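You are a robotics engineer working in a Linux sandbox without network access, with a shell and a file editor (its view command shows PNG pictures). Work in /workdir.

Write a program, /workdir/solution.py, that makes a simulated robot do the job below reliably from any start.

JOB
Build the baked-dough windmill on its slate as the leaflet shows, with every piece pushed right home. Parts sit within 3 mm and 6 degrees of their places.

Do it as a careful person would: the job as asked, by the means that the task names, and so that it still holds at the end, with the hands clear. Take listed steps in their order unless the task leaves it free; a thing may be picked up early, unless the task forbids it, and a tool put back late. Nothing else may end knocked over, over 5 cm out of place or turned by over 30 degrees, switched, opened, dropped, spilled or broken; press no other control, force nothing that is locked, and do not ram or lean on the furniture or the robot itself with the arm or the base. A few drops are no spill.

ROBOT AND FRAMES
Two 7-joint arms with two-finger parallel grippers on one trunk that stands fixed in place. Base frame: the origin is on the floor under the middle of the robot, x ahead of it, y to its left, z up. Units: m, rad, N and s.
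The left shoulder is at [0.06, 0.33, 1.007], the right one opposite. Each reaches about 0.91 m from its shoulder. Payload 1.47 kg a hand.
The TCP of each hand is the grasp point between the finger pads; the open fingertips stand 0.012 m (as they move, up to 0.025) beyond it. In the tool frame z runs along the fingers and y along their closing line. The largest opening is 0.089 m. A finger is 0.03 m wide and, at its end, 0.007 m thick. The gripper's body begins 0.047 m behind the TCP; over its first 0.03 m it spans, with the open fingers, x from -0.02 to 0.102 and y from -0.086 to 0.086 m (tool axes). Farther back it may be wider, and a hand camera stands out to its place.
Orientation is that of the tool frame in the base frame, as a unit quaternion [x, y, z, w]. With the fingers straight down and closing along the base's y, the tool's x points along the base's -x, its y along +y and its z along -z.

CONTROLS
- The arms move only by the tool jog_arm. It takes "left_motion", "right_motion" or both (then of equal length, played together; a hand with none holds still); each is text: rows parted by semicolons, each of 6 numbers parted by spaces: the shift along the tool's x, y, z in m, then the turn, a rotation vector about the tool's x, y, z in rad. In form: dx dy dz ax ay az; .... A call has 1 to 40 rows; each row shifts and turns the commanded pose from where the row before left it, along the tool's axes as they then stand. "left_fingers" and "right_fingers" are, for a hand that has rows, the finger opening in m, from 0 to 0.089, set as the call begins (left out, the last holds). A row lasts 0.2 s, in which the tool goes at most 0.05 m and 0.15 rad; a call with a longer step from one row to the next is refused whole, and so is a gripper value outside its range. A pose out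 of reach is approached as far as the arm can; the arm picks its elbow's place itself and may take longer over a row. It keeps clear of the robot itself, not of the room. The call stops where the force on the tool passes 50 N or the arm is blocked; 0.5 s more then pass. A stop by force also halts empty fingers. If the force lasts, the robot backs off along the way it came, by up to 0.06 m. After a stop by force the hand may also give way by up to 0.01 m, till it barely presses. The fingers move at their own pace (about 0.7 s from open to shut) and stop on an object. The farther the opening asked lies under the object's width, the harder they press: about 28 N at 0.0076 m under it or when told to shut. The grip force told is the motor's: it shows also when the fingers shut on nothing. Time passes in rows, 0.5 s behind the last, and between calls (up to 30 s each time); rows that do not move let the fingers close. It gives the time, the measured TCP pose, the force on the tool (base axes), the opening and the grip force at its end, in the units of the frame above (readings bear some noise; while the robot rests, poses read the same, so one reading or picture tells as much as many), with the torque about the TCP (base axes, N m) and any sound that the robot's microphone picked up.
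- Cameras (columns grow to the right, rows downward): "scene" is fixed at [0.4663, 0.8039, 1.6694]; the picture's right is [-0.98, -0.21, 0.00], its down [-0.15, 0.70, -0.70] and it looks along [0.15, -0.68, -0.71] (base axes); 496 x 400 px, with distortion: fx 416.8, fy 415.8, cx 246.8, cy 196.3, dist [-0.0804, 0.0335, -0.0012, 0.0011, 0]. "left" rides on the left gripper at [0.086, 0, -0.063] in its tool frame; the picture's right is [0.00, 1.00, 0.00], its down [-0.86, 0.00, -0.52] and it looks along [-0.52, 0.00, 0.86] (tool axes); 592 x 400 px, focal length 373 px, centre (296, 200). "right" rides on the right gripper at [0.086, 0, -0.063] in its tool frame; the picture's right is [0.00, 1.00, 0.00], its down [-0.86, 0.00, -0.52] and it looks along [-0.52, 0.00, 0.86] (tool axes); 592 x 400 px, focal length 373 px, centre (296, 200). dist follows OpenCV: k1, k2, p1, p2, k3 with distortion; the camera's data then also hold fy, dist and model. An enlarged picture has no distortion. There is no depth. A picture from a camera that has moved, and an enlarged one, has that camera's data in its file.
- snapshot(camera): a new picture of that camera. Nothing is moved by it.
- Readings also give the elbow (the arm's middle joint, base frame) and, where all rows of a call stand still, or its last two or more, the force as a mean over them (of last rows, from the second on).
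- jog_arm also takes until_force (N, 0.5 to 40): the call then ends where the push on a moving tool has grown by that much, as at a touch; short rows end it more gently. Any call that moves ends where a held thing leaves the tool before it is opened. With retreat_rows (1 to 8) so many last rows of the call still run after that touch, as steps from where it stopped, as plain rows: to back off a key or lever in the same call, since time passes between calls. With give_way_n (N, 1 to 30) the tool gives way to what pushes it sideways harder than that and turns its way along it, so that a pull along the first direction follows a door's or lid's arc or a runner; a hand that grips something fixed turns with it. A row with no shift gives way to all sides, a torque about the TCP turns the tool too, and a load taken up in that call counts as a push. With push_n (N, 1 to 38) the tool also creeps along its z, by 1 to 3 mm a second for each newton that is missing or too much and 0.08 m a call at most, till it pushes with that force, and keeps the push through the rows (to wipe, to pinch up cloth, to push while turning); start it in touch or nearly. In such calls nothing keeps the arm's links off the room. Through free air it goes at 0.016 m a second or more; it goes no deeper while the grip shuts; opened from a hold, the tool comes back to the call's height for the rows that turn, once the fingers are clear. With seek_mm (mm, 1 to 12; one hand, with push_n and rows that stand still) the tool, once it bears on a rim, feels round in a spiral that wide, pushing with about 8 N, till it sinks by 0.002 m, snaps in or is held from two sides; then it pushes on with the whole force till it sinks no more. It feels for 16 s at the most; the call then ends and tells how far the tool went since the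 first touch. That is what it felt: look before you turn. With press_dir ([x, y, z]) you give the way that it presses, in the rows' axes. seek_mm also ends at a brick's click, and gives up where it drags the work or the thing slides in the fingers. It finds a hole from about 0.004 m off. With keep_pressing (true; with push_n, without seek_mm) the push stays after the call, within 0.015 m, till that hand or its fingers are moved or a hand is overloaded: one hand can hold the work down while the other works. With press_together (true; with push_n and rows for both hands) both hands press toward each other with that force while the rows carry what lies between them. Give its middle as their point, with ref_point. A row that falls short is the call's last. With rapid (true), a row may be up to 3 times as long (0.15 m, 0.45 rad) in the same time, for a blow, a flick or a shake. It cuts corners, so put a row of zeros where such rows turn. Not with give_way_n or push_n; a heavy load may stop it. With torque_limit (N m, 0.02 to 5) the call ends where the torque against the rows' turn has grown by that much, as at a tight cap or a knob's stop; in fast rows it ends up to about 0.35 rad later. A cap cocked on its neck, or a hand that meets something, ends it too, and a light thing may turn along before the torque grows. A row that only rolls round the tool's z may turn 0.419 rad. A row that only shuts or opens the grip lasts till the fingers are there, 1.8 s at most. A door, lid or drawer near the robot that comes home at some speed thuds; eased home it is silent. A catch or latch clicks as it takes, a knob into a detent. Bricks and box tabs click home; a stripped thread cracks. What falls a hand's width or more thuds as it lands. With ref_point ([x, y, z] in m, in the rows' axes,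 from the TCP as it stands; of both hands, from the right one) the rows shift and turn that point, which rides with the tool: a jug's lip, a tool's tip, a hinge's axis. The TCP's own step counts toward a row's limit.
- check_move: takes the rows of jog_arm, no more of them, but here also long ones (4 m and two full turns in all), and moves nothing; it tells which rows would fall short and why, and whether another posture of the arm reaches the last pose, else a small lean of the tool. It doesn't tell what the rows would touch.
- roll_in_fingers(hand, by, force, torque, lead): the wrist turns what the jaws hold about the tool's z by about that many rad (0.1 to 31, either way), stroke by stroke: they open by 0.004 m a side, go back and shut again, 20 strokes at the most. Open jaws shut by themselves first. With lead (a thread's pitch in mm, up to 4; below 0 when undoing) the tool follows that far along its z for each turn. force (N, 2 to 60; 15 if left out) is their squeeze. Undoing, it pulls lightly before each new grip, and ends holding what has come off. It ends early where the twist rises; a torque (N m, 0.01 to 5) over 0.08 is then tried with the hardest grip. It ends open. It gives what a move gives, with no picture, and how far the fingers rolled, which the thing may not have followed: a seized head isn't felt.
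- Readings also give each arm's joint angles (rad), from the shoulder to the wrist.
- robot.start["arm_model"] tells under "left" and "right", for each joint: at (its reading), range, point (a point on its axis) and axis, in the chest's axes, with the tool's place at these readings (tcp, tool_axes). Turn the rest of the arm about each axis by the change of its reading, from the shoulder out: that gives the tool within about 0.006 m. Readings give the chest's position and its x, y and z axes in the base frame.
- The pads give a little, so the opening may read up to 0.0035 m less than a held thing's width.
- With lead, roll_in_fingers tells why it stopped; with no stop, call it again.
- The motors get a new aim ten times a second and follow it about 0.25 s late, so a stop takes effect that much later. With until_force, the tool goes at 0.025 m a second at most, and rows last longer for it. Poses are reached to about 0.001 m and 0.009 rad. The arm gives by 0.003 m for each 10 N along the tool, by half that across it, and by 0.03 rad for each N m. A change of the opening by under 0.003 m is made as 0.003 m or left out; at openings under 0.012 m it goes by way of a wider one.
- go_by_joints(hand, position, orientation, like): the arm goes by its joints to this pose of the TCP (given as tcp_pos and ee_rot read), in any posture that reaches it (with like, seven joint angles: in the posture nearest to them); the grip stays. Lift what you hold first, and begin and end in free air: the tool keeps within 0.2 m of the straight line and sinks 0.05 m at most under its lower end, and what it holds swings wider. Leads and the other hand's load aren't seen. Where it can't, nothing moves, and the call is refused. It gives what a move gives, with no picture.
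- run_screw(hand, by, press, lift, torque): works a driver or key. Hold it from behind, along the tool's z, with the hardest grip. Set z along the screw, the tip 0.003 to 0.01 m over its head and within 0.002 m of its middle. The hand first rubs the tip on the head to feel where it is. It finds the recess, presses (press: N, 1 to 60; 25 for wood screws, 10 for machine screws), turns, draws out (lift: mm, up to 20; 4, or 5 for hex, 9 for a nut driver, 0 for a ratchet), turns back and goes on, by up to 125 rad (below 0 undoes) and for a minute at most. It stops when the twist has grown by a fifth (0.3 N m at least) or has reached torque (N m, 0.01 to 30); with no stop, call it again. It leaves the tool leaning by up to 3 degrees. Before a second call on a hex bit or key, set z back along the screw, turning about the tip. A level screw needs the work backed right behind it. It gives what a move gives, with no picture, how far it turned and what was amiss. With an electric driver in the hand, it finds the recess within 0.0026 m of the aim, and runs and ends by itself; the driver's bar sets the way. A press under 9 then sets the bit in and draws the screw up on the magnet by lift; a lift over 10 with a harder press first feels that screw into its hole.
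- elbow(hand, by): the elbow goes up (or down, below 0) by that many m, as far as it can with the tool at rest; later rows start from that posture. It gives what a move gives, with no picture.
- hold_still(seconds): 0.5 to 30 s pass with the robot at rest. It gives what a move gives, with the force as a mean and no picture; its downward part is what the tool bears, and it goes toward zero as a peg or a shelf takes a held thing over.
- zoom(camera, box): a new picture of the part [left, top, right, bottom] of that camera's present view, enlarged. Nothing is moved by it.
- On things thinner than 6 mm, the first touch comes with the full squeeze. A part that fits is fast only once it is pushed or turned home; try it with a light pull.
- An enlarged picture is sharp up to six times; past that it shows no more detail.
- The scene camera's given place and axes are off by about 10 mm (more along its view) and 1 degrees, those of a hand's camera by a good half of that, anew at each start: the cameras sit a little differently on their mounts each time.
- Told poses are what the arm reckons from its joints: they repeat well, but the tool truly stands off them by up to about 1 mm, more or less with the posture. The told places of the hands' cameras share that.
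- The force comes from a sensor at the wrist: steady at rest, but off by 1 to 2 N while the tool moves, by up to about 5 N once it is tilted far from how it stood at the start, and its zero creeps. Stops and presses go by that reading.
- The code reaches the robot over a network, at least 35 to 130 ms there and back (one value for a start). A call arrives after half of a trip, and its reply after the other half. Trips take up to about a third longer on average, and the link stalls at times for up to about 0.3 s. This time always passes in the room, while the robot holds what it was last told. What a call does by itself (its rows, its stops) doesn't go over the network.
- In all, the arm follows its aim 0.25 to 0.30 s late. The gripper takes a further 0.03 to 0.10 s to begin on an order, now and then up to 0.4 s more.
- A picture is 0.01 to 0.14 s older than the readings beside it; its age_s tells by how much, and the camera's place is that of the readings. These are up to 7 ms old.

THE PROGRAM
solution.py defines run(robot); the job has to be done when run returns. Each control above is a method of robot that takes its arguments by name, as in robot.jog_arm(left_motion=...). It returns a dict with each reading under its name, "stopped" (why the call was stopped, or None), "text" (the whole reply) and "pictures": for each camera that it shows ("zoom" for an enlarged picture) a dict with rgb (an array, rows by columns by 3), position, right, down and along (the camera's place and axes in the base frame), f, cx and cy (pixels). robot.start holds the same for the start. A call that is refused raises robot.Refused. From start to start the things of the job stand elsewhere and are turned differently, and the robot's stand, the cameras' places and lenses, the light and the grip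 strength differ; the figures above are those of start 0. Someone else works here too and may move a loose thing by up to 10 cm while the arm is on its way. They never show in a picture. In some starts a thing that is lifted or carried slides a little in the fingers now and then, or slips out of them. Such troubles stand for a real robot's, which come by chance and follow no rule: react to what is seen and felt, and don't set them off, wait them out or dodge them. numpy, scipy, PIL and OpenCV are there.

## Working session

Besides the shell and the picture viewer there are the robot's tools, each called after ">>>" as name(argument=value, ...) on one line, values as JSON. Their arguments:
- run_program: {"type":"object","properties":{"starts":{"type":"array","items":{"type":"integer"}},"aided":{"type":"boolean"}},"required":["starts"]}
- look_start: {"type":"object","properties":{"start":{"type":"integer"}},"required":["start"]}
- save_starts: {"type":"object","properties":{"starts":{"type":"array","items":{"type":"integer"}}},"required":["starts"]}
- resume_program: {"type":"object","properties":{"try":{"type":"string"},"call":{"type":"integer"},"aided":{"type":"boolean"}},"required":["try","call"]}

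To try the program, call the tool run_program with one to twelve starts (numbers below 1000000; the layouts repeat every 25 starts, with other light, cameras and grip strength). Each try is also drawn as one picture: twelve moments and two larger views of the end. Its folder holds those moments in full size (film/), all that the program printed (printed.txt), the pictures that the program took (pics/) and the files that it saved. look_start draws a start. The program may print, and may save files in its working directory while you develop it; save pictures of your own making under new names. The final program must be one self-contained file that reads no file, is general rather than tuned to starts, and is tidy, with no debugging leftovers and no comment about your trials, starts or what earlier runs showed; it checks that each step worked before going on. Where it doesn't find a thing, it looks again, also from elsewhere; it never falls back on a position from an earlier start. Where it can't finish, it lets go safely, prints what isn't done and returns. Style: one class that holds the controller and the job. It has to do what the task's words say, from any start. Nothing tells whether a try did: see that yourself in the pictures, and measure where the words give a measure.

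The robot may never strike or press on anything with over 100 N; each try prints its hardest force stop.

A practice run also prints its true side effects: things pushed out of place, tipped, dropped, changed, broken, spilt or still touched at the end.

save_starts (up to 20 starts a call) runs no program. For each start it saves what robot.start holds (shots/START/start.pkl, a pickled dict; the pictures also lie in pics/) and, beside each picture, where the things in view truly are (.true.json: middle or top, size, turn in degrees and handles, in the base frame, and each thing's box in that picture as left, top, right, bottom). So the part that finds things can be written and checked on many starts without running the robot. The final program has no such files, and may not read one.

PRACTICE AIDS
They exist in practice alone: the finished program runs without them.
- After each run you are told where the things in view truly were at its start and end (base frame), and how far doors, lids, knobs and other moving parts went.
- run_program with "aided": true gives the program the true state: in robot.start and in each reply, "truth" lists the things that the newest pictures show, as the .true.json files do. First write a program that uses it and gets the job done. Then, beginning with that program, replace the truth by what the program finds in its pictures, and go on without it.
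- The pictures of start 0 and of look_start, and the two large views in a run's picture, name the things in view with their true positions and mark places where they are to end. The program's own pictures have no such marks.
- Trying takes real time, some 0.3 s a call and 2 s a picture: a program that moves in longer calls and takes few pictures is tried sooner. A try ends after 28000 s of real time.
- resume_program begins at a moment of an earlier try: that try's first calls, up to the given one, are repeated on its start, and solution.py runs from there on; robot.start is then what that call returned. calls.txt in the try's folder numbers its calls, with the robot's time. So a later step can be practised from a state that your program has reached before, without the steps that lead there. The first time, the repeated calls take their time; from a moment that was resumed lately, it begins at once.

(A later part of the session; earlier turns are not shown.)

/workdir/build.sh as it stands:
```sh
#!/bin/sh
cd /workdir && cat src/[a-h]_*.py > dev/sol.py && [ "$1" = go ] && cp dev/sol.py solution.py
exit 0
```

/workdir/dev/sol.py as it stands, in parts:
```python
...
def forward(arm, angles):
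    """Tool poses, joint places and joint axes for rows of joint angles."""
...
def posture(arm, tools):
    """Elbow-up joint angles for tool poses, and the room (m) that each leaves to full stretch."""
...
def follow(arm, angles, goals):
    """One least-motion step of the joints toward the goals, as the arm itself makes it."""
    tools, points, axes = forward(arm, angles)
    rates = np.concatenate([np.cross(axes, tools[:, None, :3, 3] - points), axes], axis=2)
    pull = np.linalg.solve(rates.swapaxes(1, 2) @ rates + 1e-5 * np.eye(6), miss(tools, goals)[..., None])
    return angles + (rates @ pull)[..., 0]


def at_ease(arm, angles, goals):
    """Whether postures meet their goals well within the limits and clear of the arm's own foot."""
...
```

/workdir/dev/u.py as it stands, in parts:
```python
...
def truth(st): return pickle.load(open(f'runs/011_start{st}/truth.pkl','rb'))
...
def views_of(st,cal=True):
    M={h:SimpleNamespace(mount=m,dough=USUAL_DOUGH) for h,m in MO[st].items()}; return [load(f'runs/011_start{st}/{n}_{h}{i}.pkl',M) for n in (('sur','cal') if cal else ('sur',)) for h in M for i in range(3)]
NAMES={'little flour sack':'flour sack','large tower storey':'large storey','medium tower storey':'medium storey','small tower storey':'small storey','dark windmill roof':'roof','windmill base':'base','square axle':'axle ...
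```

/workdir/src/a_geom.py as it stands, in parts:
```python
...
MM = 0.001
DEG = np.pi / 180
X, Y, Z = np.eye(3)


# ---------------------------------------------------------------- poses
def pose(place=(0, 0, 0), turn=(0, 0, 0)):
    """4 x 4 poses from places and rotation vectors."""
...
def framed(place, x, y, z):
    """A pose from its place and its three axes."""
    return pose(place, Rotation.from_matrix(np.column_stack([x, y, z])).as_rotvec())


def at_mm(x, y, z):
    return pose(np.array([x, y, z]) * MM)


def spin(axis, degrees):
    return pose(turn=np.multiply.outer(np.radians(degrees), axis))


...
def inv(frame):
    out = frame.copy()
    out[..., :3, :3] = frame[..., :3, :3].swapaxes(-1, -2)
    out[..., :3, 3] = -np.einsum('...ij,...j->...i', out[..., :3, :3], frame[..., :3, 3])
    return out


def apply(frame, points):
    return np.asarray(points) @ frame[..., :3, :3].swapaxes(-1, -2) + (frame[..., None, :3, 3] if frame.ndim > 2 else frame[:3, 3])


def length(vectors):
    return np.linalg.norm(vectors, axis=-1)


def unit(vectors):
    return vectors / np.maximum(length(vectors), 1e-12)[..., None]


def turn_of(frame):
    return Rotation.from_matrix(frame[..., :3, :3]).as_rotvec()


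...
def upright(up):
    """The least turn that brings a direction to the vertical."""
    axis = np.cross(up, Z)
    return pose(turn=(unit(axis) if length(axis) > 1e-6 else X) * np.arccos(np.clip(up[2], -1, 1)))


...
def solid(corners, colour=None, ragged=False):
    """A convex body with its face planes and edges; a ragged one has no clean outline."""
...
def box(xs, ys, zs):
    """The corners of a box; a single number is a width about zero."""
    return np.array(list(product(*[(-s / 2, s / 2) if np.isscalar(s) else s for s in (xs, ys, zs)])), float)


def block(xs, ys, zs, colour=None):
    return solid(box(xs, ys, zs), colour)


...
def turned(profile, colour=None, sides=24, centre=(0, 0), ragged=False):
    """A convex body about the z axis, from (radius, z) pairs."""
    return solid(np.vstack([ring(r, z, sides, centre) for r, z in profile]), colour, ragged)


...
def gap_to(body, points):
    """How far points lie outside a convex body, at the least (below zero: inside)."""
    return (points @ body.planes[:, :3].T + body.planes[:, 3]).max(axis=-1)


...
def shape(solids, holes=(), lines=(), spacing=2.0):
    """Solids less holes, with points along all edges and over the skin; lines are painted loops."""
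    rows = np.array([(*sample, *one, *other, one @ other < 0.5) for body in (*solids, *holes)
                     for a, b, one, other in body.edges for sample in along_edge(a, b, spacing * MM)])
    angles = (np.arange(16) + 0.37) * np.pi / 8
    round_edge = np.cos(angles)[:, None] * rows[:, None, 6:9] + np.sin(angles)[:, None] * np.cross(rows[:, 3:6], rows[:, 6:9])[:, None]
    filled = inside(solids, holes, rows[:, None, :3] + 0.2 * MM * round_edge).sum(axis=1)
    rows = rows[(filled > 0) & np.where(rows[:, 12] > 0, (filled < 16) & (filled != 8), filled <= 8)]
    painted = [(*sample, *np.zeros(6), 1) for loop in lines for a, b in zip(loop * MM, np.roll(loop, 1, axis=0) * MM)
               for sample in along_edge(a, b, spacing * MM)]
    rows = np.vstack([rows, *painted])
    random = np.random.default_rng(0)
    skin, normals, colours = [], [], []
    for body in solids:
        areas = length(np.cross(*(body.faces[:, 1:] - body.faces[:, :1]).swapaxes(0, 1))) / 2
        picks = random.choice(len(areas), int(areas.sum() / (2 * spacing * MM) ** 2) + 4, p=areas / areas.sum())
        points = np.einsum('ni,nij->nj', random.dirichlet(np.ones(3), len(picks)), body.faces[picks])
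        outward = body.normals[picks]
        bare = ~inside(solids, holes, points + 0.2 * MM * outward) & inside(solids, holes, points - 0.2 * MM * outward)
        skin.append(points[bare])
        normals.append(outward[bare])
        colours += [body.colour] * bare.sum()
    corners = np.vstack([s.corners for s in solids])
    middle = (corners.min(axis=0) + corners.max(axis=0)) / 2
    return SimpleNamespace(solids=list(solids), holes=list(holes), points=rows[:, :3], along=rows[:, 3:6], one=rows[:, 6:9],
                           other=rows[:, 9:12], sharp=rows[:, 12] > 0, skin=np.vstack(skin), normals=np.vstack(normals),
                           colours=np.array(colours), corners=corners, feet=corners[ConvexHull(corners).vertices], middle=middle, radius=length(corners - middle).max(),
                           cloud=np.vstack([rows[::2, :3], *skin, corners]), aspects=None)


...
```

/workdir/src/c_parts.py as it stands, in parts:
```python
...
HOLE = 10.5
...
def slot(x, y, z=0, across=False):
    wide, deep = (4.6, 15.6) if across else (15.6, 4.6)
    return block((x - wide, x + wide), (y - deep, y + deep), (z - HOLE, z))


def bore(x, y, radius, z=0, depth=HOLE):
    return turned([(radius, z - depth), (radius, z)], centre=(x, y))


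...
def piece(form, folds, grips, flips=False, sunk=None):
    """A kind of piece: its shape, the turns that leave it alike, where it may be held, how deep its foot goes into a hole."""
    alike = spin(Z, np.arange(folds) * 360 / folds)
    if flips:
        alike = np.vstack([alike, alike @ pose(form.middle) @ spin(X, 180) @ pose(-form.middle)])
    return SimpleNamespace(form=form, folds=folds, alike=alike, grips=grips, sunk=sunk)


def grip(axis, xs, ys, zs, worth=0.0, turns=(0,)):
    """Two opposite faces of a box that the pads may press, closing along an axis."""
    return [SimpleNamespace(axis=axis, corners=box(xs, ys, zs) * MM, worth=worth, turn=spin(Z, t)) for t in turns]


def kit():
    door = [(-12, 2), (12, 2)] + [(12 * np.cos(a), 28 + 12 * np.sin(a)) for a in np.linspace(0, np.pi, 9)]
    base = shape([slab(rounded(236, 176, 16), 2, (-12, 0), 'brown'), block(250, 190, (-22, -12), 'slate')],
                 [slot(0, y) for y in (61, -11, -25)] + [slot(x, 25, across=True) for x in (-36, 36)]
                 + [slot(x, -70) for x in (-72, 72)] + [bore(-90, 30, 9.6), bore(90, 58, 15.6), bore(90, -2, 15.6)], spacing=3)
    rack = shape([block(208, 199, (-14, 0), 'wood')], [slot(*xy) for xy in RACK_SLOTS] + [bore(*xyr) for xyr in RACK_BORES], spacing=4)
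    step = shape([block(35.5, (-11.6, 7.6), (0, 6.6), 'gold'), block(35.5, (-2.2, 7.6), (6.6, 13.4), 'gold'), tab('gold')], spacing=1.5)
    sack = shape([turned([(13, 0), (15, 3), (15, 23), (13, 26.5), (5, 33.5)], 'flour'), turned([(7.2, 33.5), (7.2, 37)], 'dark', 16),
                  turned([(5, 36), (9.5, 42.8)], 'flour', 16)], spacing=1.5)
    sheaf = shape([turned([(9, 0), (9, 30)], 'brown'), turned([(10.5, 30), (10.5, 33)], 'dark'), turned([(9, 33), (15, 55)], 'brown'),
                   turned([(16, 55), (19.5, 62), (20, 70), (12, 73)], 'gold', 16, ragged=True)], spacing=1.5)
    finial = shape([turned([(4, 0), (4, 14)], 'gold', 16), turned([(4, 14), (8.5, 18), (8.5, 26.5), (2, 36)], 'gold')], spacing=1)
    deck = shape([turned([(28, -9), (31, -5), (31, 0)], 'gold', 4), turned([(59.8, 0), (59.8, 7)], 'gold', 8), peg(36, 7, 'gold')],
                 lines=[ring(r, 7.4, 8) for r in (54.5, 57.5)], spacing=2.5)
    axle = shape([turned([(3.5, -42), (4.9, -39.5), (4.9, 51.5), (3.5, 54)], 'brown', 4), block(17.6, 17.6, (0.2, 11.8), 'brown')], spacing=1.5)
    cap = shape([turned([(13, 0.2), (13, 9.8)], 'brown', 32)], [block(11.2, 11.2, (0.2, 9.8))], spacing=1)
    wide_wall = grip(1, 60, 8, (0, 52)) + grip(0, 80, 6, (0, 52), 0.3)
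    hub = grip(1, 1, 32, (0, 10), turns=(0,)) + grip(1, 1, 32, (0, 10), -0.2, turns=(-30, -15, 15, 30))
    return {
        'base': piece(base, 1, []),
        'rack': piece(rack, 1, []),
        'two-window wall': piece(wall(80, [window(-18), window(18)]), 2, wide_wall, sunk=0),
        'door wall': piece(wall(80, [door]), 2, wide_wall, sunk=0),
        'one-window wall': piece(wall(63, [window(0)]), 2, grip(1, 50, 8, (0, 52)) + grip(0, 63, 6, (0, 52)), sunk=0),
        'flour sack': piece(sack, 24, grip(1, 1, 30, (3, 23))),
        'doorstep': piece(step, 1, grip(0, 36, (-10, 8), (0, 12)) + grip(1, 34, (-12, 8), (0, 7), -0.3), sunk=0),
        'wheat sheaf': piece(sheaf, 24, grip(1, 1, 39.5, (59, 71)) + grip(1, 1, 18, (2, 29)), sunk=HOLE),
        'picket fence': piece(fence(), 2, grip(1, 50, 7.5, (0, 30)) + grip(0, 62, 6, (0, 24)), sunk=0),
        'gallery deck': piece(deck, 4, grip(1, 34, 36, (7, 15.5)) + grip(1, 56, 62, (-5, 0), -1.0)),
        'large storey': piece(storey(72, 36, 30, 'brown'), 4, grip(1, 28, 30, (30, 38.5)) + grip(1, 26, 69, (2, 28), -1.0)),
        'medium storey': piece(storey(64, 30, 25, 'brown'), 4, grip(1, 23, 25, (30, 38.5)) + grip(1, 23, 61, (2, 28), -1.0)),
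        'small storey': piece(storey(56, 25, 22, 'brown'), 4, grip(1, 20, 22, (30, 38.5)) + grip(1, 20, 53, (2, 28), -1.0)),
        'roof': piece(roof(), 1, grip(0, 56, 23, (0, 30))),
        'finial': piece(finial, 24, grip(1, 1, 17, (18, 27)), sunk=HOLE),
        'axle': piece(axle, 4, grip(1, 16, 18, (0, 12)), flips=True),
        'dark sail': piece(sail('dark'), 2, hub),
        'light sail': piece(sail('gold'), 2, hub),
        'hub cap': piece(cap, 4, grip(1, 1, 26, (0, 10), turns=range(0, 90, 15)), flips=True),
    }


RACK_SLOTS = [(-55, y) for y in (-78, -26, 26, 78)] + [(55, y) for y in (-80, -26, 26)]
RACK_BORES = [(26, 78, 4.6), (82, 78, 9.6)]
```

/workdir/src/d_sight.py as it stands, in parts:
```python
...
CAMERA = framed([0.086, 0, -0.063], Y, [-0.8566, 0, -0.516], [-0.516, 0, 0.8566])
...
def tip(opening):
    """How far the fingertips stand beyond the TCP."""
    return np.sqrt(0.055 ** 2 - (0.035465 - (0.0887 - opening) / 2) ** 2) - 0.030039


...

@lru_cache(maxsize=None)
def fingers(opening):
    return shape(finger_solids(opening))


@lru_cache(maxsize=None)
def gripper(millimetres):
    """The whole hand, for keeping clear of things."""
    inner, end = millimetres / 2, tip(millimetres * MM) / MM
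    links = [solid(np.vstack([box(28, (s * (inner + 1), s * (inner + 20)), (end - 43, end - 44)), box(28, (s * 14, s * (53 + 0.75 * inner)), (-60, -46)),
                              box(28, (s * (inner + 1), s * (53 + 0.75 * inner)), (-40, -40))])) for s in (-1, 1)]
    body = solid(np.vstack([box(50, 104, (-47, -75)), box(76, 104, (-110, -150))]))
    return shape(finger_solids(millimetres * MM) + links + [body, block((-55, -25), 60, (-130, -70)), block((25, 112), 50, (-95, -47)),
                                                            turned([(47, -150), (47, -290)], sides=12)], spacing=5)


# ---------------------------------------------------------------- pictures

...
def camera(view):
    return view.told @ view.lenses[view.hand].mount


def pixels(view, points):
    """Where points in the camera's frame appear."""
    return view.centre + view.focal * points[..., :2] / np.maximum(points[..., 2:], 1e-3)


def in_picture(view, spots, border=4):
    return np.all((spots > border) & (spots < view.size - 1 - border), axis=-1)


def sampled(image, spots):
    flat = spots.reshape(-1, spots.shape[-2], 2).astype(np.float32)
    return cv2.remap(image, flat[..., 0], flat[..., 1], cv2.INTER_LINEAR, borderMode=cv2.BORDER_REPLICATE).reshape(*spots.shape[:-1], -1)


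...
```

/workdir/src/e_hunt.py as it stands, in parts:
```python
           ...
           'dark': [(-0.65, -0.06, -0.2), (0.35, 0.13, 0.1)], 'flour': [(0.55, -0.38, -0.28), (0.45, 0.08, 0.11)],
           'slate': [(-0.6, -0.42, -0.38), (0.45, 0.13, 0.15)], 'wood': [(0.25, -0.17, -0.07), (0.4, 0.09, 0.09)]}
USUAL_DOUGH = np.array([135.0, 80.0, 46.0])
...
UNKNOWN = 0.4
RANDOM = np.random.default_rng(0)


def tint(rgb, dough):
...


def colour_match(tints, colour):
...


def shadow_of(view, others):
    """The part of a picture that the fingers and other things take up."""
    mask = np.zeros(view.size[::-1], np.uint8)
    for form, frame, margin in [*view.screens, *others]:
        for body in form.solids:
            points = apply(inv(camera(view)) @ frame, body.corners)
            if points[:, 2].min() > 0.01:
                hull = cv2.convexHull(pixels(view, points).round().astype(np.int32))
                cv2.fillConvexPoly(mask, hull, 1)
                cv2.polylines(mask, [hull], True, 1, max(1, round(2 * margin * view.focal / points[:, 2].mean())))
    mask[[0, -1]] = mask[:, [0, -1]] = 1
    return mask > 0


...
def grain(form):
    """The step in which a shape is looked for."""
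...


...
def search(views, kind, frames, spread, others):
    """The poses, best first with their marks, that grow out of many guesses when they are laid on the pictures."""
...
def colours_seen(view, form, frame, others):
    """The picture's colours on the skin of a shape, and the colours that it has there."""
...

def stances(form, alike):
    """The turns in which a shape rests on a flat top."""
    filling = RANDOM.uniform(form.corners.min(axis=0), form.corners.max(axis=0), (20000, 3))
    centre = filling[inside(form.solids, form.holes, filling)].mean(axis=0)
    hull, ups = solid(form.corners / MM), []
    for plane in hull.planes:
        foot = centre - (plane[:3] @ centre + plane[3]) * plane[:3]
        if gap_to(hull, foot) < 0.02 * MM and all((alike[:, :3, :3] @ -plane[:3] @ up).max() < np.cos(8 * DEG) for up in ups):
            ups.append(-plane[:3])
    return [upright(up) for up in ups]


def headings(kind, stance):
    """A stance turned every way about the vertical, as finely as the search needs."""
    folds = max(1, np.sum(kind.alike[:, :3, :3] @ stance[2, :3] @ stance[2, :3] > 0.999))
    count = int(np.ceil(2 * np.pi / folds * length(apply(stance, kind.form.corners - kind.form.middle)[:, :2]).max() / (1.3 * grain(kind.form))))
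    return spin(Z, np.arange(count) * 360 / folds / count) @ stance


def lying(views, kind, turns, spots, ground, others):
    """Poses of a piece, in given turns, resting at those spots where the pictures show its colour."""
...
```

```bash
cd /workdir; python - <<'E'
s=open('src/c_parts.py').read()
def rep(a,b):
    global s
    assert a in s,a
    s=s.replace(a,b)
rep("    rack = shape([block(208, 199, (-14, 0), 'wood')], [slot(*xy) for xy in RACK_SLOTS] + [bore(*xyr) for xyr in RACK_BORES], spacing=4)\n","")
rep("piece(rack, 1, [])","piece(shape([block(208, 199, (-14, 0), 'wood')], spacing=4), 2, [])")
s=s[:s.index("\n\nRACK_SLOTS")]
open('src/c_parts.py','w').write(s)
s=open('src/e_hunt.py').read()
rep("if points[:, 2].min() > 0.01:","if margin >= 0 and points[:, 2].min() > 0.01:")
s+='''

def spots_within(low, high, step):
    return np.stack(np.meshgrid(*(np.arange(a, b, step) for a, b in zip(low, high)), indexing='ij'), axis=-1)


def find_board(views, around, top):
    """The pale board under everything: its shape and pose."""
    spots = spots_within(around - [0.4, 0.6], around + [0.3, 0.6], MM)
    pale = seen = 0
    for view in views:
        where = pixels(view, apply(inv(camera(view)), np.insert(spots, 2, top, axis=-1)))
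        clear = in_picture(view, where) & (sampled(np.float32(shadow_of(view, [])), where)[..., 0] < 0.5)
        pale = pale + clear * colour_match(tint(sampled(view.image, where), view.lenses[view.hand].dough), 'board')
        seen = seen + clear
    mask = cv2.morphologyEx(np.uint8(pale > 0.35 * seen), cv2.MORPH_OPEN, np.ones((5, 5), np.uint8))
    _, labels, stats, _ = cv2.connectedComponentsWithStats(mask)
    patches = 1 + np.flatnonzero(stats[1:, cv2.CC_STAT_AREA] > 0.1 * stats[1:, cv2.CC_STAT_AREA].max())
    centre, size, angle = cv2.minAreaRect(np.float32(spots[np.isin(labels, patches)] / MM))
    return shape([block(*size, (-12, 0), 'board')], spacing=6), pose([*np.multiply(centre, MM), top], Z * angle * DEG)
'''
rep("'wood': [","'board': [(0.5, -0.35, -0.25), (0.4, 0.06, 0.07)],\n           'wood': [")
open('src/e_hunt.py','w').write(s)
E
./build.sh
cat > dev/t3.py <<'E'
from u import *
K=kit(); ims=[]
ORDER=['gallery deck','dark sail','roof','large storey','medium storey','small storey','light sail','door wall','two-window wall','one-window wall','one-window wall','picket fence','picket fence','wheat sheaf','axle','hub cap','flour sack','flour sack','finial','doorstep']
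FLAT=[5*MM,5*MM,.7*MM,.01,.01,.3]; FREE=[5*MM,5*MM,2*MM,.2,.2,.3]
for st in map(int,sys.argv[1:]):
    V=views_of(st); B=BB[st,'left']; t0=time.time()
    for h in ('left','right'): 
        v=[v for v in V[6:] if v.hand==h][1]; rgb,c=colours_seen(v,K['base'].form,B,[]); v.lenses[h].dough=np.median(rgb[c=='brown'],0)
    V=V[:6]+[V[7],V[10]]
    bf,bp=find_board(V,B[:2,3],.752); tops=[(bf,bp,-.3*MM),(K['base'].form,B,1*MM)]
    def ground(spots):
        h=np.full(spots.shape[:-1],.74)
        for f,P,_ in tops: h=np.where(np.all(np.abs((spots-P[:2,3])@P[:2,:2])<f.corners.max(0)[:2]-3*MM,axis=-1),np.maximum(h,P[2,3]),h)
        return h
    c=apply(bp,bf.corners)[:,:2]; lo,hi=c.min(0)-[.04,.08],c.max(0)+[.02,.08]
    print(st,'board',((c.min(0)-B[:2,3])*1000).round(),((c.max(0)-B[:2,3])*1000).round(),round(time.time()-t0,1))
    k=K['rack']; sp=spots_within(lo,hi,6*MM).reshape(-1,2); sp=sp[ground(sp)==.752]
    F=lying(V,k,headings(k,np.eye(4)),sp,lambda s:np.full(s.shape[:-1],.752),tops); r=search(V,k,F,FLAT,tops); R=r[0][1]; tops.append((k.form,R,-.3*MM))
    print('  rack',len(F),[round(float(m),2) for m,_ in r[:3]],((R-B)[:3,3]*1000).round(),round(time.time()-t0,1))
    found=[]; TR=truth(st); line=''
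    for n in ORDER:
        k=K[n]; t=time.time(); oth=tops+[(K[m].form,P,1*MM) for m,P in found]
        sp=spots_within(lo,hi,grain(k.form)).reshape(-1,2); sp=sp[ground(sp)<.77]; onr=ground(sp)>.76
        S=stances(k.form,k.alike) if n=='doorstep' else [upright(X)] if n=='axle' else [np.eye(4)]
        turns=np.vstack([headings(k,s) for s in S]); F=[]
        if 'wall' not in n and 'fence' not in n: F.append(lying(V,k,turns,sp[~onr],ground,oth))
        if k.sunk is not None: G=lying(V,k,headings(k,np.eye(4)),sp[onr],ground,oth); G[:,2,3]=R[2,3]-k.sunk*MM; F.append(G)
        F=np.vstack(F); r=search(V,k,F,FREE if n=='doorstep' else FLAT,oth); m,P=r[0]; found.append((n,P)); mid=apply(P,k.form.middle)
        tr=[(length(mid-x['centre']),x) for x in TR if NAMES.get(x['name'],x['name'])==n]; e=min(tr,key=lambda a:a[0]) if tr else None
        other=[m2 for m2,Q in r[1:] if length((Q-P)[:3,3])>.012]
        line+=f"{n[:9]} {m:.2f}/{other[0] if other else 0:.2f} {'e%.0f'%(e[0]*1000) if e else '?'}"+(f" tilt {np.degrees(np.arccos(P[2,2])):.0f}/{e[1]['tilt']}" if n=='doorstep' and e else '')+f" {time.time()-t:.0f}s; "
    print('  ',line,round(time.time()-t0),flush=True)
    pickle.dump((bp,bf.corners,R,found),open(f'dev/found{st}.pkl','wb'))
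E
OMP_NUM_THREADS=1 python dev/t3.py 18 1
```

```text
18 board [-232. -422.] [111. 421.] 0.8
  rack 116522 [0.49, 0.48, 0.44] [-128.  291.   -9.] 6.3
   gallery d 0.71/0.00 e1 2s; dark sail 0.47/0.36 ? 3s; roof 0.69/0.00 e2 2s; large sto 0.68/0.00 e1 1s; medium st 0.62/0.00 e1 1s; small sto 0.71/0.00 e1 1s; light sai 0.59/0.44 ? 5s; door wall 0.55/0.39 e54 1s; two-windo 0.44/0.36 e51 1s; one-windo 0.70/0.44 e4 1s; one-windo 0.48/0.16 e3 1s; picket fe 0.52/0.48 e3 2s; picket fe 0.48/0.45 e3 2s; wheat she 0.42/0.41 e301 2s; axle 0.48/0.21 ? 2s; hub cap 0.57/0.00 ? 2s; flour sac 0.39/0.39 e2 2s; flour sac 0.39/0.27 e1 2s; finial 0.49/0.46 ? 2s; doorstep 0.45/0.44 e226 tilt 13/180 8s;  51
1 board [-230. -421.] [112. 420.] 0.8
  rack 117914 [0.46, 0.46, 0.41] [-107.  283.   -9.] 6.5
   gallery d 0.72/0.00 e2 2s; dark sail 0.40/0.27 ? 2s; roof 0.73/0.00 e2 2s; large sto 0.60/0.00 e2 1s; medium st 0.74/0.30 e2 1s; small sto 0.78/0.00 e2 1s; light sai 0.68/0.52 ? 4s; door wall 0.55/0.53 e52 1s; two-windo 0.46/0.23 e53 1s; one-windo 0.38/0.35 e2 1s; one-windo 0.36/0.19 e2 1s; picket fe 0.47/0.45 e2 2s; picket fe 0.44/0.34 e2 2s; wheat she 0.43/0.31 e3 2s; axle 0.46/0.25 ? 1s; hub cap 0.60/0.00 ? 1s; flour sac 0.48/0.40 e2 2s; flour sac 0.40/0.24 e2 2s; finial 0.46/0.43 ? 2s; doorstep 0.42/0.35 e179 tilt 8/0 8s;  47
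```

```bash
cd /workdir
python - <<'E'
s=open('src/c_parts.py').read()
def rep(a,b):
    global s
    assert a in s,a
    s=s.replace(a,b)
rep("    return SimpleNamespace(form=form, folds=folds, alike=alike, grips=grips, sunk=sunk)","    return SimpleNamespace(form=form, alike=alike, grips=grips, sunk=sunk, stances=stances(form, alike), holds=None)")
rep("hub = grip(1, 1, 32, (0, 10), turns=(0,)) + grip(1, 1, 32, (0, 10), -0.2, turns=(-30, -15, 15, 30))","hub = grip(1, 1, 32, (0, 10)) + grip(1, 1, 32, (0, 10), 0.3, (-60, -45, -30, -15, 15, 30, 45, 60))")
rep("def grip(axis, xs, ys, zs, worth=0.0, turns=(0,)):","def grip(axis, xs, ys, zs, cost=0.0, turns=(0,)):"); rep("worth=worth","cost=cost")
rep("grip(1, 60, 8, (0, 52)) + grip(0, 80, 6, (0, 52), 0.3)","grip(1, 78, 8, (0, 52)) + grip(0, 80, 6, (0, 52), 1.0)")
rep("grip(1, 50, 8, (0, 52)) + grip(0, 63, 6, (0, 52))","grip(1, 60, 8, (0, 52)) + grip(0, 62.8, 6, (0, 52), 1.0)")
rep("grip(0, 36, (-10, 8), (0, 12)) + grip(1, 34, (-12, 8), (0, 7), -0.3)","grip(0, 36, (-8, 7), (0, 12)) + grip(1, 34, (-12, 8), (0, 6), 0.3)\n                          + grip(2, 27, (-2, 3), (-9, 14), 0.6)")
rep("grip(1, 50, 7.5, (0, 30)) + grip(0, 62, 6, (0, 24))","grip(1, 56, 7.5, (0, 29)) + grip(0, 62, 6, (0, 24), 1.0)")
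rep("(-5, 0), -1.0)","(-5, 0), 1.5)")
rep("grip(1, 26, 69, (2, 28), -1.0)","grip(1, 26, 71, (1, 12), 1.5)"); rep("grip(1, 23, 61, (2, 28), -1.0)","grip(1, 23, 63, (1, 12), 1.5)"); rep("grip(1, 20, 53, (2, 28), -1.0)","grip(1, 20, 55, (1, 12), 1.5)")
rep("turns=range(0, 90, 15)), flips=True)","0, range(0, 90, 15)), flips=True)")
rep("grip(1, 1, 39.5, (59, 71)) + grip(1, 1, 18, (2, 29))","grip(1, 1, 39.5, (58, 71)) + grip(1, 1, 18, (2, 29), 0.5)")
s+='''

def leaflet():
    """The pieces in their order: each with what carries it, its seat on that, and how far (mm) it goes in."""
    across = spin(Z, 90)
    return [('two-window wall', 'base', at_mm(0, 61, 0), 9), ('door wall', 'base', at_mm(0, -11, 0), 9),
            ('one-window wall', 'base', at_mm(-36, 25, 0) @ across, 9), ('one-window wall', 'base', at_mm(36, 25, 0) @ across, 9),
            ('flour sack', 'base', at_mm(90, 58, -HOLE), HOLE), ('flour sack', 'base', at_mm(90, -2, -HOLE), HOLE),
            ('doorstep', 'base', at_mm(0, -25, 0), 9), ('wheat sheaf', 'base', at_mm(-90, 30, -HOLE), HOLE),
            ('picket fence', 'base', at_mm(-72, -70, 0), 9), ('picket fence', 'base', at_mm(72, -70, 0), 9),
            ('gallery deck', 'base', at_mm(0, 25, 52), 9), ('large storey', 'gallery deck', at_mm(0, 0, 7), 11),
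            ('medium storey', 'large storey', at_mm(0, 0, 30), 11), ('small storey', 'medium storey', at_mm(0, 0, 30), 11),
            ('roof', 'small storey', at_mm(0, 0, 30), 11), ('finial', 'roof', at_mm(0, 0, 33.5), 14),
            ('axle', 'roof', at_mm(0, -28, 20) @ spin(X, 90), 42), ('dark sail', 'axle', at_mm(0, 0, 12), 42),
            ('light sail', 'axle', at_mm(0, 0, 22) @ across, 32), ('hub cap', 'axle', at_mm(0, 0, 32), 22)]
'''
open('src/c_parts.py','w').write(s)
s=open('src/d_sight.py').read()
old=s[s.index("@lru_cache(maxsize=None)\ndef gripper"):s.index("# ---------------------------------------------------------------- pictures")]
rep(old,'''@lru_cache(maxsize=None)
def gripper(wide, narrow):
    """The room that the whole hand takes up while its fingers go between two openings (mm)."""
    inner, outer, end = narrow / 2, wide / 2, tip(narrow * MM) / MM
    pads = [block(31.2, (s * inner, s * (outer + 6.7)), (end - 40, end - 3)) for s in (-1, 1)]
    pads += [solid(np.vstack([box(across, (s * inner, s * (outer + 6.7)), (z, z)) for across, z in ((31.2, end - 3), (26, end))])) for s in (-1, 1)]
    backs = [block(16, (s * inner, s * (outer + 14)), (end - 46, end - 8)) for s in (-1, 1)]
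    links = [solid(np.vstack([box(28, (s * inner, s * (outer + 20)), (end - 42, end - 42)), box(28, (s * 14, s * (53 + 0.75 * outer)), (-60, -46)),
                              box(28, (s * inner, s * (53 + 0.75 * outer)), (-40, -40))])) for s in (-1, 1)]
    body = solid(np.vstack([box(50, 104, (-47, -75)), box(76, 104, (-110, -150))]))
    solids = [*pads, *backs, *links, body, block((-55, -25), 60, (-130, -70)), block((25, 112), 50, (-95, -47)),
              turned([(47, -150), (47, -290)], sides=12)]
    corners = np.vstack([s.corners for s in solids])
    return SimpleNamespace(solids=solids, holes=[], corners=corners, middle=np.array([0, 0, -0.13]), radius=0.18)


''')
open('src/d_sight.py','w').write(s)
s=open('src/e_hunt.py').read()
old=s[s.index("def stances("):s.index("def headings")]
s=s.replace(old,'').replace("RANDOM = np.random.default_rng(0)\n","")
open('src/e_hunt.py','w').write(s)
s=open('src/a_geom.py').read()
rep("X, Y, Z = np.eye(3)\n","X, Y, Z = np.eye(3)\nRANDOM = np.random.default_rng(0)\n")
rep("    random = np.random.default_rng(0)\n",""); s=s.replace("= random.choice","= RANDOM.choice").replace("', random.dirichlet","', RANDOM.dirichlet")
s+='\n\n'+old.rstrip()+'\n'
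open('src/a_geom.py','w').write(s)
E
cat > src/f_plan.py <<'E'


# ---------------------------------------------------------------- grasps and paths

PLAY = 9
BACK_OFF = at_mm(0, 0, -70)


def holds(kind):
    """The ways to hold a piece: tool poses in its frame, the widths between the pads, costs, and groups that point alike."""
    if kind.holds is None:
        rows, heads = [], []
        for grip, angle in product(kind.grips, range(0, 360, 15)):
            low, high = grip.corners.min(axis=0), grip.corners.max(axis=0)
            closing, width = np.eye(3)[grip.axis], (high - low)[grip.axis]
            forward_axis = apply(spin(closing, angle), np.roll(closing, 1))
            frame = grip.turn @ framed((low + high) / 2, np.cross(closing, forward_axis), closing, forward_axis)
            lines = [[0] if c else np.linspace(a, b, int((b - a) / MM) + 1) for a, b, c in zip(low, high, closing)]
            face = apply(inv(frame) @ grip.turn, np.stack(np.meshgrid(*lines), axis=-1).reshape(-1, 3))[:, ::2]
            x, y, z = apply(inv(frame), kind.form.cloud).T
            middle = apply(inv(frame), kind.form.middle)[::2]
            for side in np.array([0, -4, 4, -8, 8, -11, 11, -15, 15]) * MM:
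                under = face[np.abs(face[:, 0] - side) < 13 * MM]
                if len(under) < 8:
                    continue
                wider = (np.abs(x - side) < 16.5 * MM) & (np.abs(np.abs(y) - width / 2 - 11 * MM) < 10 * MM)
                deepest = min(z[wider].min(initial=1) - 1.3 * MM, z[np.abs(x - side) < 28 * MM].min() + 50 * MM,
                              under[:, 1].max() - 1.2 * MM, under[:, 1].min() + 24 * MM)
                for end in deepest - np.array([0, 1.5, 3, 4.5, 6.5, 9, 12, 15]) * MM:
                    patch = under[under[:, 1] < end - MM]
                    if len(patch) >= 6 and end - patch[:, 1].min() > 4.9 * MM:
                        cost = (grip.cost + 0.6 * np.log(max(1, 14 * MM / (end - patch[:, 1].min()))) + 0.4 * np.log(max(1, 6 * MM / length(patch.std(axis=0))))
                                + abs(patch[:, 0].mean() - side) / 0.04 + length(patch.mean(axis=0) - middle) / 0.12)
                        rows += [(len(heads) + flip, side * (1 - 2 * flip), end - tip(width), width, cost) for flip in (0, 1)]
            heads += [frame @ pose(-Z * 0.018) @ spin(Z, turn) for turn in (0, 180)]
        group, side, depth, widths, costs = np.array(rows).T
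        group, heads = group.astype(int), np.array(heads)
        tools = heads[group] @ pose(np.column_stack([side, 0 * side, depth + 0.018]))
        kind.holds = SimpleNamespace(tools=tools, widths=widths, costs=costs, group=group, heads=heads)
    return kind.holds


def openings(width):
    """The openings (mm) between which the fingers go on a thing of some width."""
    narrow = round(width / MM)
    return min(89, narrow + PLAY), narrow


def nearness(form, frame, cloud, within=0.03):
    """The least gap between a shape at a pose and a cloud of points."""
    points = apply(inv(frame), cloud)
    points = points[np.all((points > form.corners.min(axis=0) - within) & (points < form.corners.max(axis=0) + within), axis=1)]
    return min(gap_to(body, points).min(initial=within) for body in form.solids)


def effort(arm, tools):
    """How awkward tool poses are for an arm; endless where it cannot reach them."""
    angles, room = posture(arm, tools)
    costs = (np.clip(1 - room / 0.03, 0, 1) + 2 * np.maximum(np.abs(angles[:, 6]) - 2.3, 0) + 0.05 * np.abs(angles[:, 6])
             + 0.2 * np.abs(angles[:, 4]) + np.maximum(0.6 - angles[:, 5], 0) + 2 * np.maximum(angles[:, 3] - 2.4, 0))
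    inboard = tools[:, 1, 3] * np.sign(arm.shoulder[1]) < -0.22
    return np.where(at_ease(arm, angles, tools) & (room > 0.006) & (np.abs(angles[:, 6]) < 2.8) & ~inboard, costs, np.inf)


def straight(start, end, stride=0.035):
    """The poses of a straight move, one for each row."""
    turn = turn_of(inv(start) @ end)
    count = max(1, int(np.ceil(max(length((end - start)[:3, 3]) / stride, length(turn) / 0.12))))
    shares = np.arange(1, count + 1)[:, None] / count
    return pose(shares * (end - start)[:3, 3]) @ start @ pose(turn=shares * turn)


def swing(arm, start, end):
    """The poses on the way that the joints take evenly, kept from sagging."""
    (first, last), _ = posture(arm, np.array([start, end]))
    count = int(np.abs(last - first).max() / 0.1) + 2
    path = forward(arm, first + np.linspace(0, 1, count)[1:, None] * (last - first))[0]
    path[:, 2, 3] = np.maximum(path[:, 2, 3], min(start[2, 3], end[2, 3]))
    path[-1] = end
    return np.vstack([straight(a, b, 0.045) for a, b in zip([start, *path], path)])


def postures_along(arm, angles, path):
    """The postures that an arm takes on a path, or None where it would not keep up."""
    rows = []
    for goal in path:
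        angles = follow(arm, follow(arm, angles, goal[None]), goal[None])
        rows.append(angles[0])
    return np.array(rows) if at_ease(arm, np.array(rows), path)[len(rows) // 8:].all() else None


def viewpoints(target, way, distance):
    """Tool poses whose camera looks at a target from about one way; how far each is off that way, and its roll."""
    ways = np.vstack([way, SPHERE[SPHERE @ way > np.cos(45 * DEG)]])
    right = unit(np.cross(ways, X + 2 * Z))
    cameras = np.array([framed(target - distance * w, r, np.cross(w, r), w) for w, r in zip(ways, right)])
    rolls = np.arange(-180, 180, 15)
    tools = (cameras[:, None] @ spin(Z, rolls) @ inv(CAMERA)).reshape(-1, 4, 4)
    return tools, np.repeat(np.arccos(np.clip(ways @ way, -1, 1)), len(rolls)), np.tile(np.radians(rolls), len(ways))


def slanting(heading, degrees):
    """A direction that leans from straight down toward a heading."""
    return apply(spin(Z, heading) @ spin(Y, -degrees), -Z)


def nearest_alike(kind, frame, wanted):
    """Of the poses in which a piece looks the same, the one that is turned most like a wanted one."""
    frames = frame @ kind.alike
    return frames[np.einsum('nij,ij->n', frames[:, :3, :3], wanted[:3, :3]).argmax()]


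def offset(kind, frame, wanted):
    """How far (m) and by what angle a piece is off a wanted pose."""
    frame = nearest_alike(kind, frame, wanted)
    angle = length(turn_of(inv(wanted) @ frame)) if len(kind.alike) < 24 else np.arccos(min(1, frame[:3, 2] @ wanted[:3, 2]))
    return length(apply(frame, kind.form.middle) - apply(wanted, kind.form.middle)), angle
E
sed -i 's/^PLAY = 9/SPHERE = directions(500)\nPLAY = 9/' src/f_plan.py; ./build.sh
cat > dev/t2.py <<'E'
from u import *
K=kit()
for n,k in K.items():
    if k.grips:
        t=time.time(); H=holds(k); i=H.costs.argsort()[0]; print(n,len(H.costs),len(H.heads),H.costs[i].round(2),(H.tools[i][:3,3]*1000).round(1),H.tools[i][:3,2].round(2),round(time.time()-t,2))
E
python dev/t2.py
```

```text
two-window wall 6340 96 0.09 [-4.   0.  -0.7] [0. 0. 1.] 0.2
door wall 6340 96 0.09 [-4.   0.  -0.7] [0. 0. 1.] 0.19
one-window wall 6340 96 0.1 [ 0.   0.  -0.7] [0. 0. 1.] 0.19
flour sack 1308 48 0.11 [-0.   0.  28.8] [ 0.  0. -1.] 0.04
doorstep 7596 144 0.05 [ -0.  -14.3  -2. ] [0.   0.87 0.5 ] 0.19
wheat sheaf 1396 96 0.6 [-0.   0.  83.1] [ 0.  0. -1.] 0.06
picket fence 5888 96 0.01 [ 0.   0.  -0.7] [0. 0. 1.] 0.17
gallery deck 288 96 0.44 [ 9.3 -0.  29.3] [-0.97  0.   -0.26] 0.04
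large storey 3296 96 0.44 [-14.6   0.   49.2] [1. 0. 0.] 0.08
medium storey 3212 96 0.44 [-14.5   0.   49.2] [1. 0. 0.] 0.08
small storey 3090 96 0.49 [-16.1   0.   49.2] [1. 0. 0.] 0.09
roof 2656 48 0.22 [ 0.   0.  36.5] [-0. -0. -1.] 0.08
finial 320 48 0.76 [0.  0.  0.8] [0. 0. 1.] 0.02
axle 2466 48 0.0 [14.1  0.  -2.1] [-0.87  0.    0.5 ] 0.06
dark sail 1616 432 0.67 [  0.    0.  -15.7] [0. 0. 1.] 0.15
light sail 1626 432 0.67 [  0.    0.  -15.7] [0. 0. 1.] 0.15
hub cap 3000 288 0.67 [  0.   0. -16.] [0. 0. 1.] 0.12
```

```bash
cd /workdir; ls runs/016_start1/pics | wc -l; sed -n 1,8p runs/016_start1/calls.txt | cut -c1-200; grep -h "stopped\|Stopped" -r runs/01[0-5]_*/printed.txt | cut -c1-700 | sort | uniq | head -8
```

```text
142
1 3.3 s go_by_joints
2 7.0 s go_by_joints
3 10.3 s jog_arm
4 10.3 s zoom
5 12.0 s jog_arm
6 12.0 s zoom
7 13.9 s jog_arm
8 13.9 s zoom
None t 116.8 [0.4449, -0.1271, 0.7808] err [-0.4 -0.9 -1.3 -0.1  2.8 -1.4] F [0.1, 0.1, 0.3] o 0.0536 6.6 ["stopped in row 7 (right hand): the force on the tool changed by as much as was asked; the commanded pose now lies on the row's line, as far along as the tool got"]
None t 130.6 [0.4251, -0.3444, 0.8143] err [-0.1 -0.6 -6.5  2.5  1.4 -3.6] F [-0.7, -0.1, 1.0] o 0.02 24.6 ["stopped in row 6 (right hand): the force on the tool changed by as much as was asked; the commanded pose now lies on the row's line, as far along as the tool got"]
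None t 143.7 [0.4743, 0.2546, 0.8142] err [-0.3  0.4 -1.5  2.8 -0.   0. ] F [-0.5, 0.0, 0.7] o 0.0065 26.8 ["stopped in row 7 (left hand): the force on the tool changed by as much as was asked; the commanded pose now lies on the row's line, as far along as the tool got"]
None t 161.3 [0.4249, -0.2518, 0.8099] err [ 0.1 -0.2 -2.  -2.   0.   0. ] F [-0.1, -0.1, 1.0] o 0.0196 25.0 ["stopped in row 7 (right hand): the force on the tool changed by as much as was asked; the commanded pose now lies on the row's line, as far along as the tool got"]
None t 176.4 [0.4799, 0.1381, 0.7896] err [-0.9  0.9 -2.  -0.   4.  -0. ] F [-0.4, -0.1, 0.3] o 0.0257 26.9 ["stopped in row 7 (left hand): the force on the tool changed by as much as was asked; the commanded pose now lies on the row's line, as far along as the tool got"]
None t 192.3 [0.4414, -0.1297, 0.7821] err [-0.4  0.7 -2.6  1.3  4.3  0. ] F [0.0, 0.2, 0.5] o 0.048 20.7 ["stopped in row 7 (right hand): the force on the tool changed by as much as was asked; the commanded pose now lies on the row's line, as far along as the tool got"]
None t 214.0 [0.3898, 0.434, 0.792] err [ 0.2  0.  -2.8 -4.1 -1.7 -2.3] F [-0.6, -0.2, 0.6] o 0.0288 26.5 ["stopped in row 7 (left hand): the force on the tool changed by as much as was asked; the commanded pose now lies on the row's line, as far along as the tool got"]
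None t 224.8 [0.4089, -0.0234, 0.7795] err [ 1.1  0.4 -1.5 -2.2  1.8 -1.7] F [-0.7, 0.1, 0.7] o 0.0159 24.8 ["stopped in row 7 (right hand): the force on the tool changed by as much as was asked; the commanded pose now lies on the row's line, as far along as the tool got"]
```

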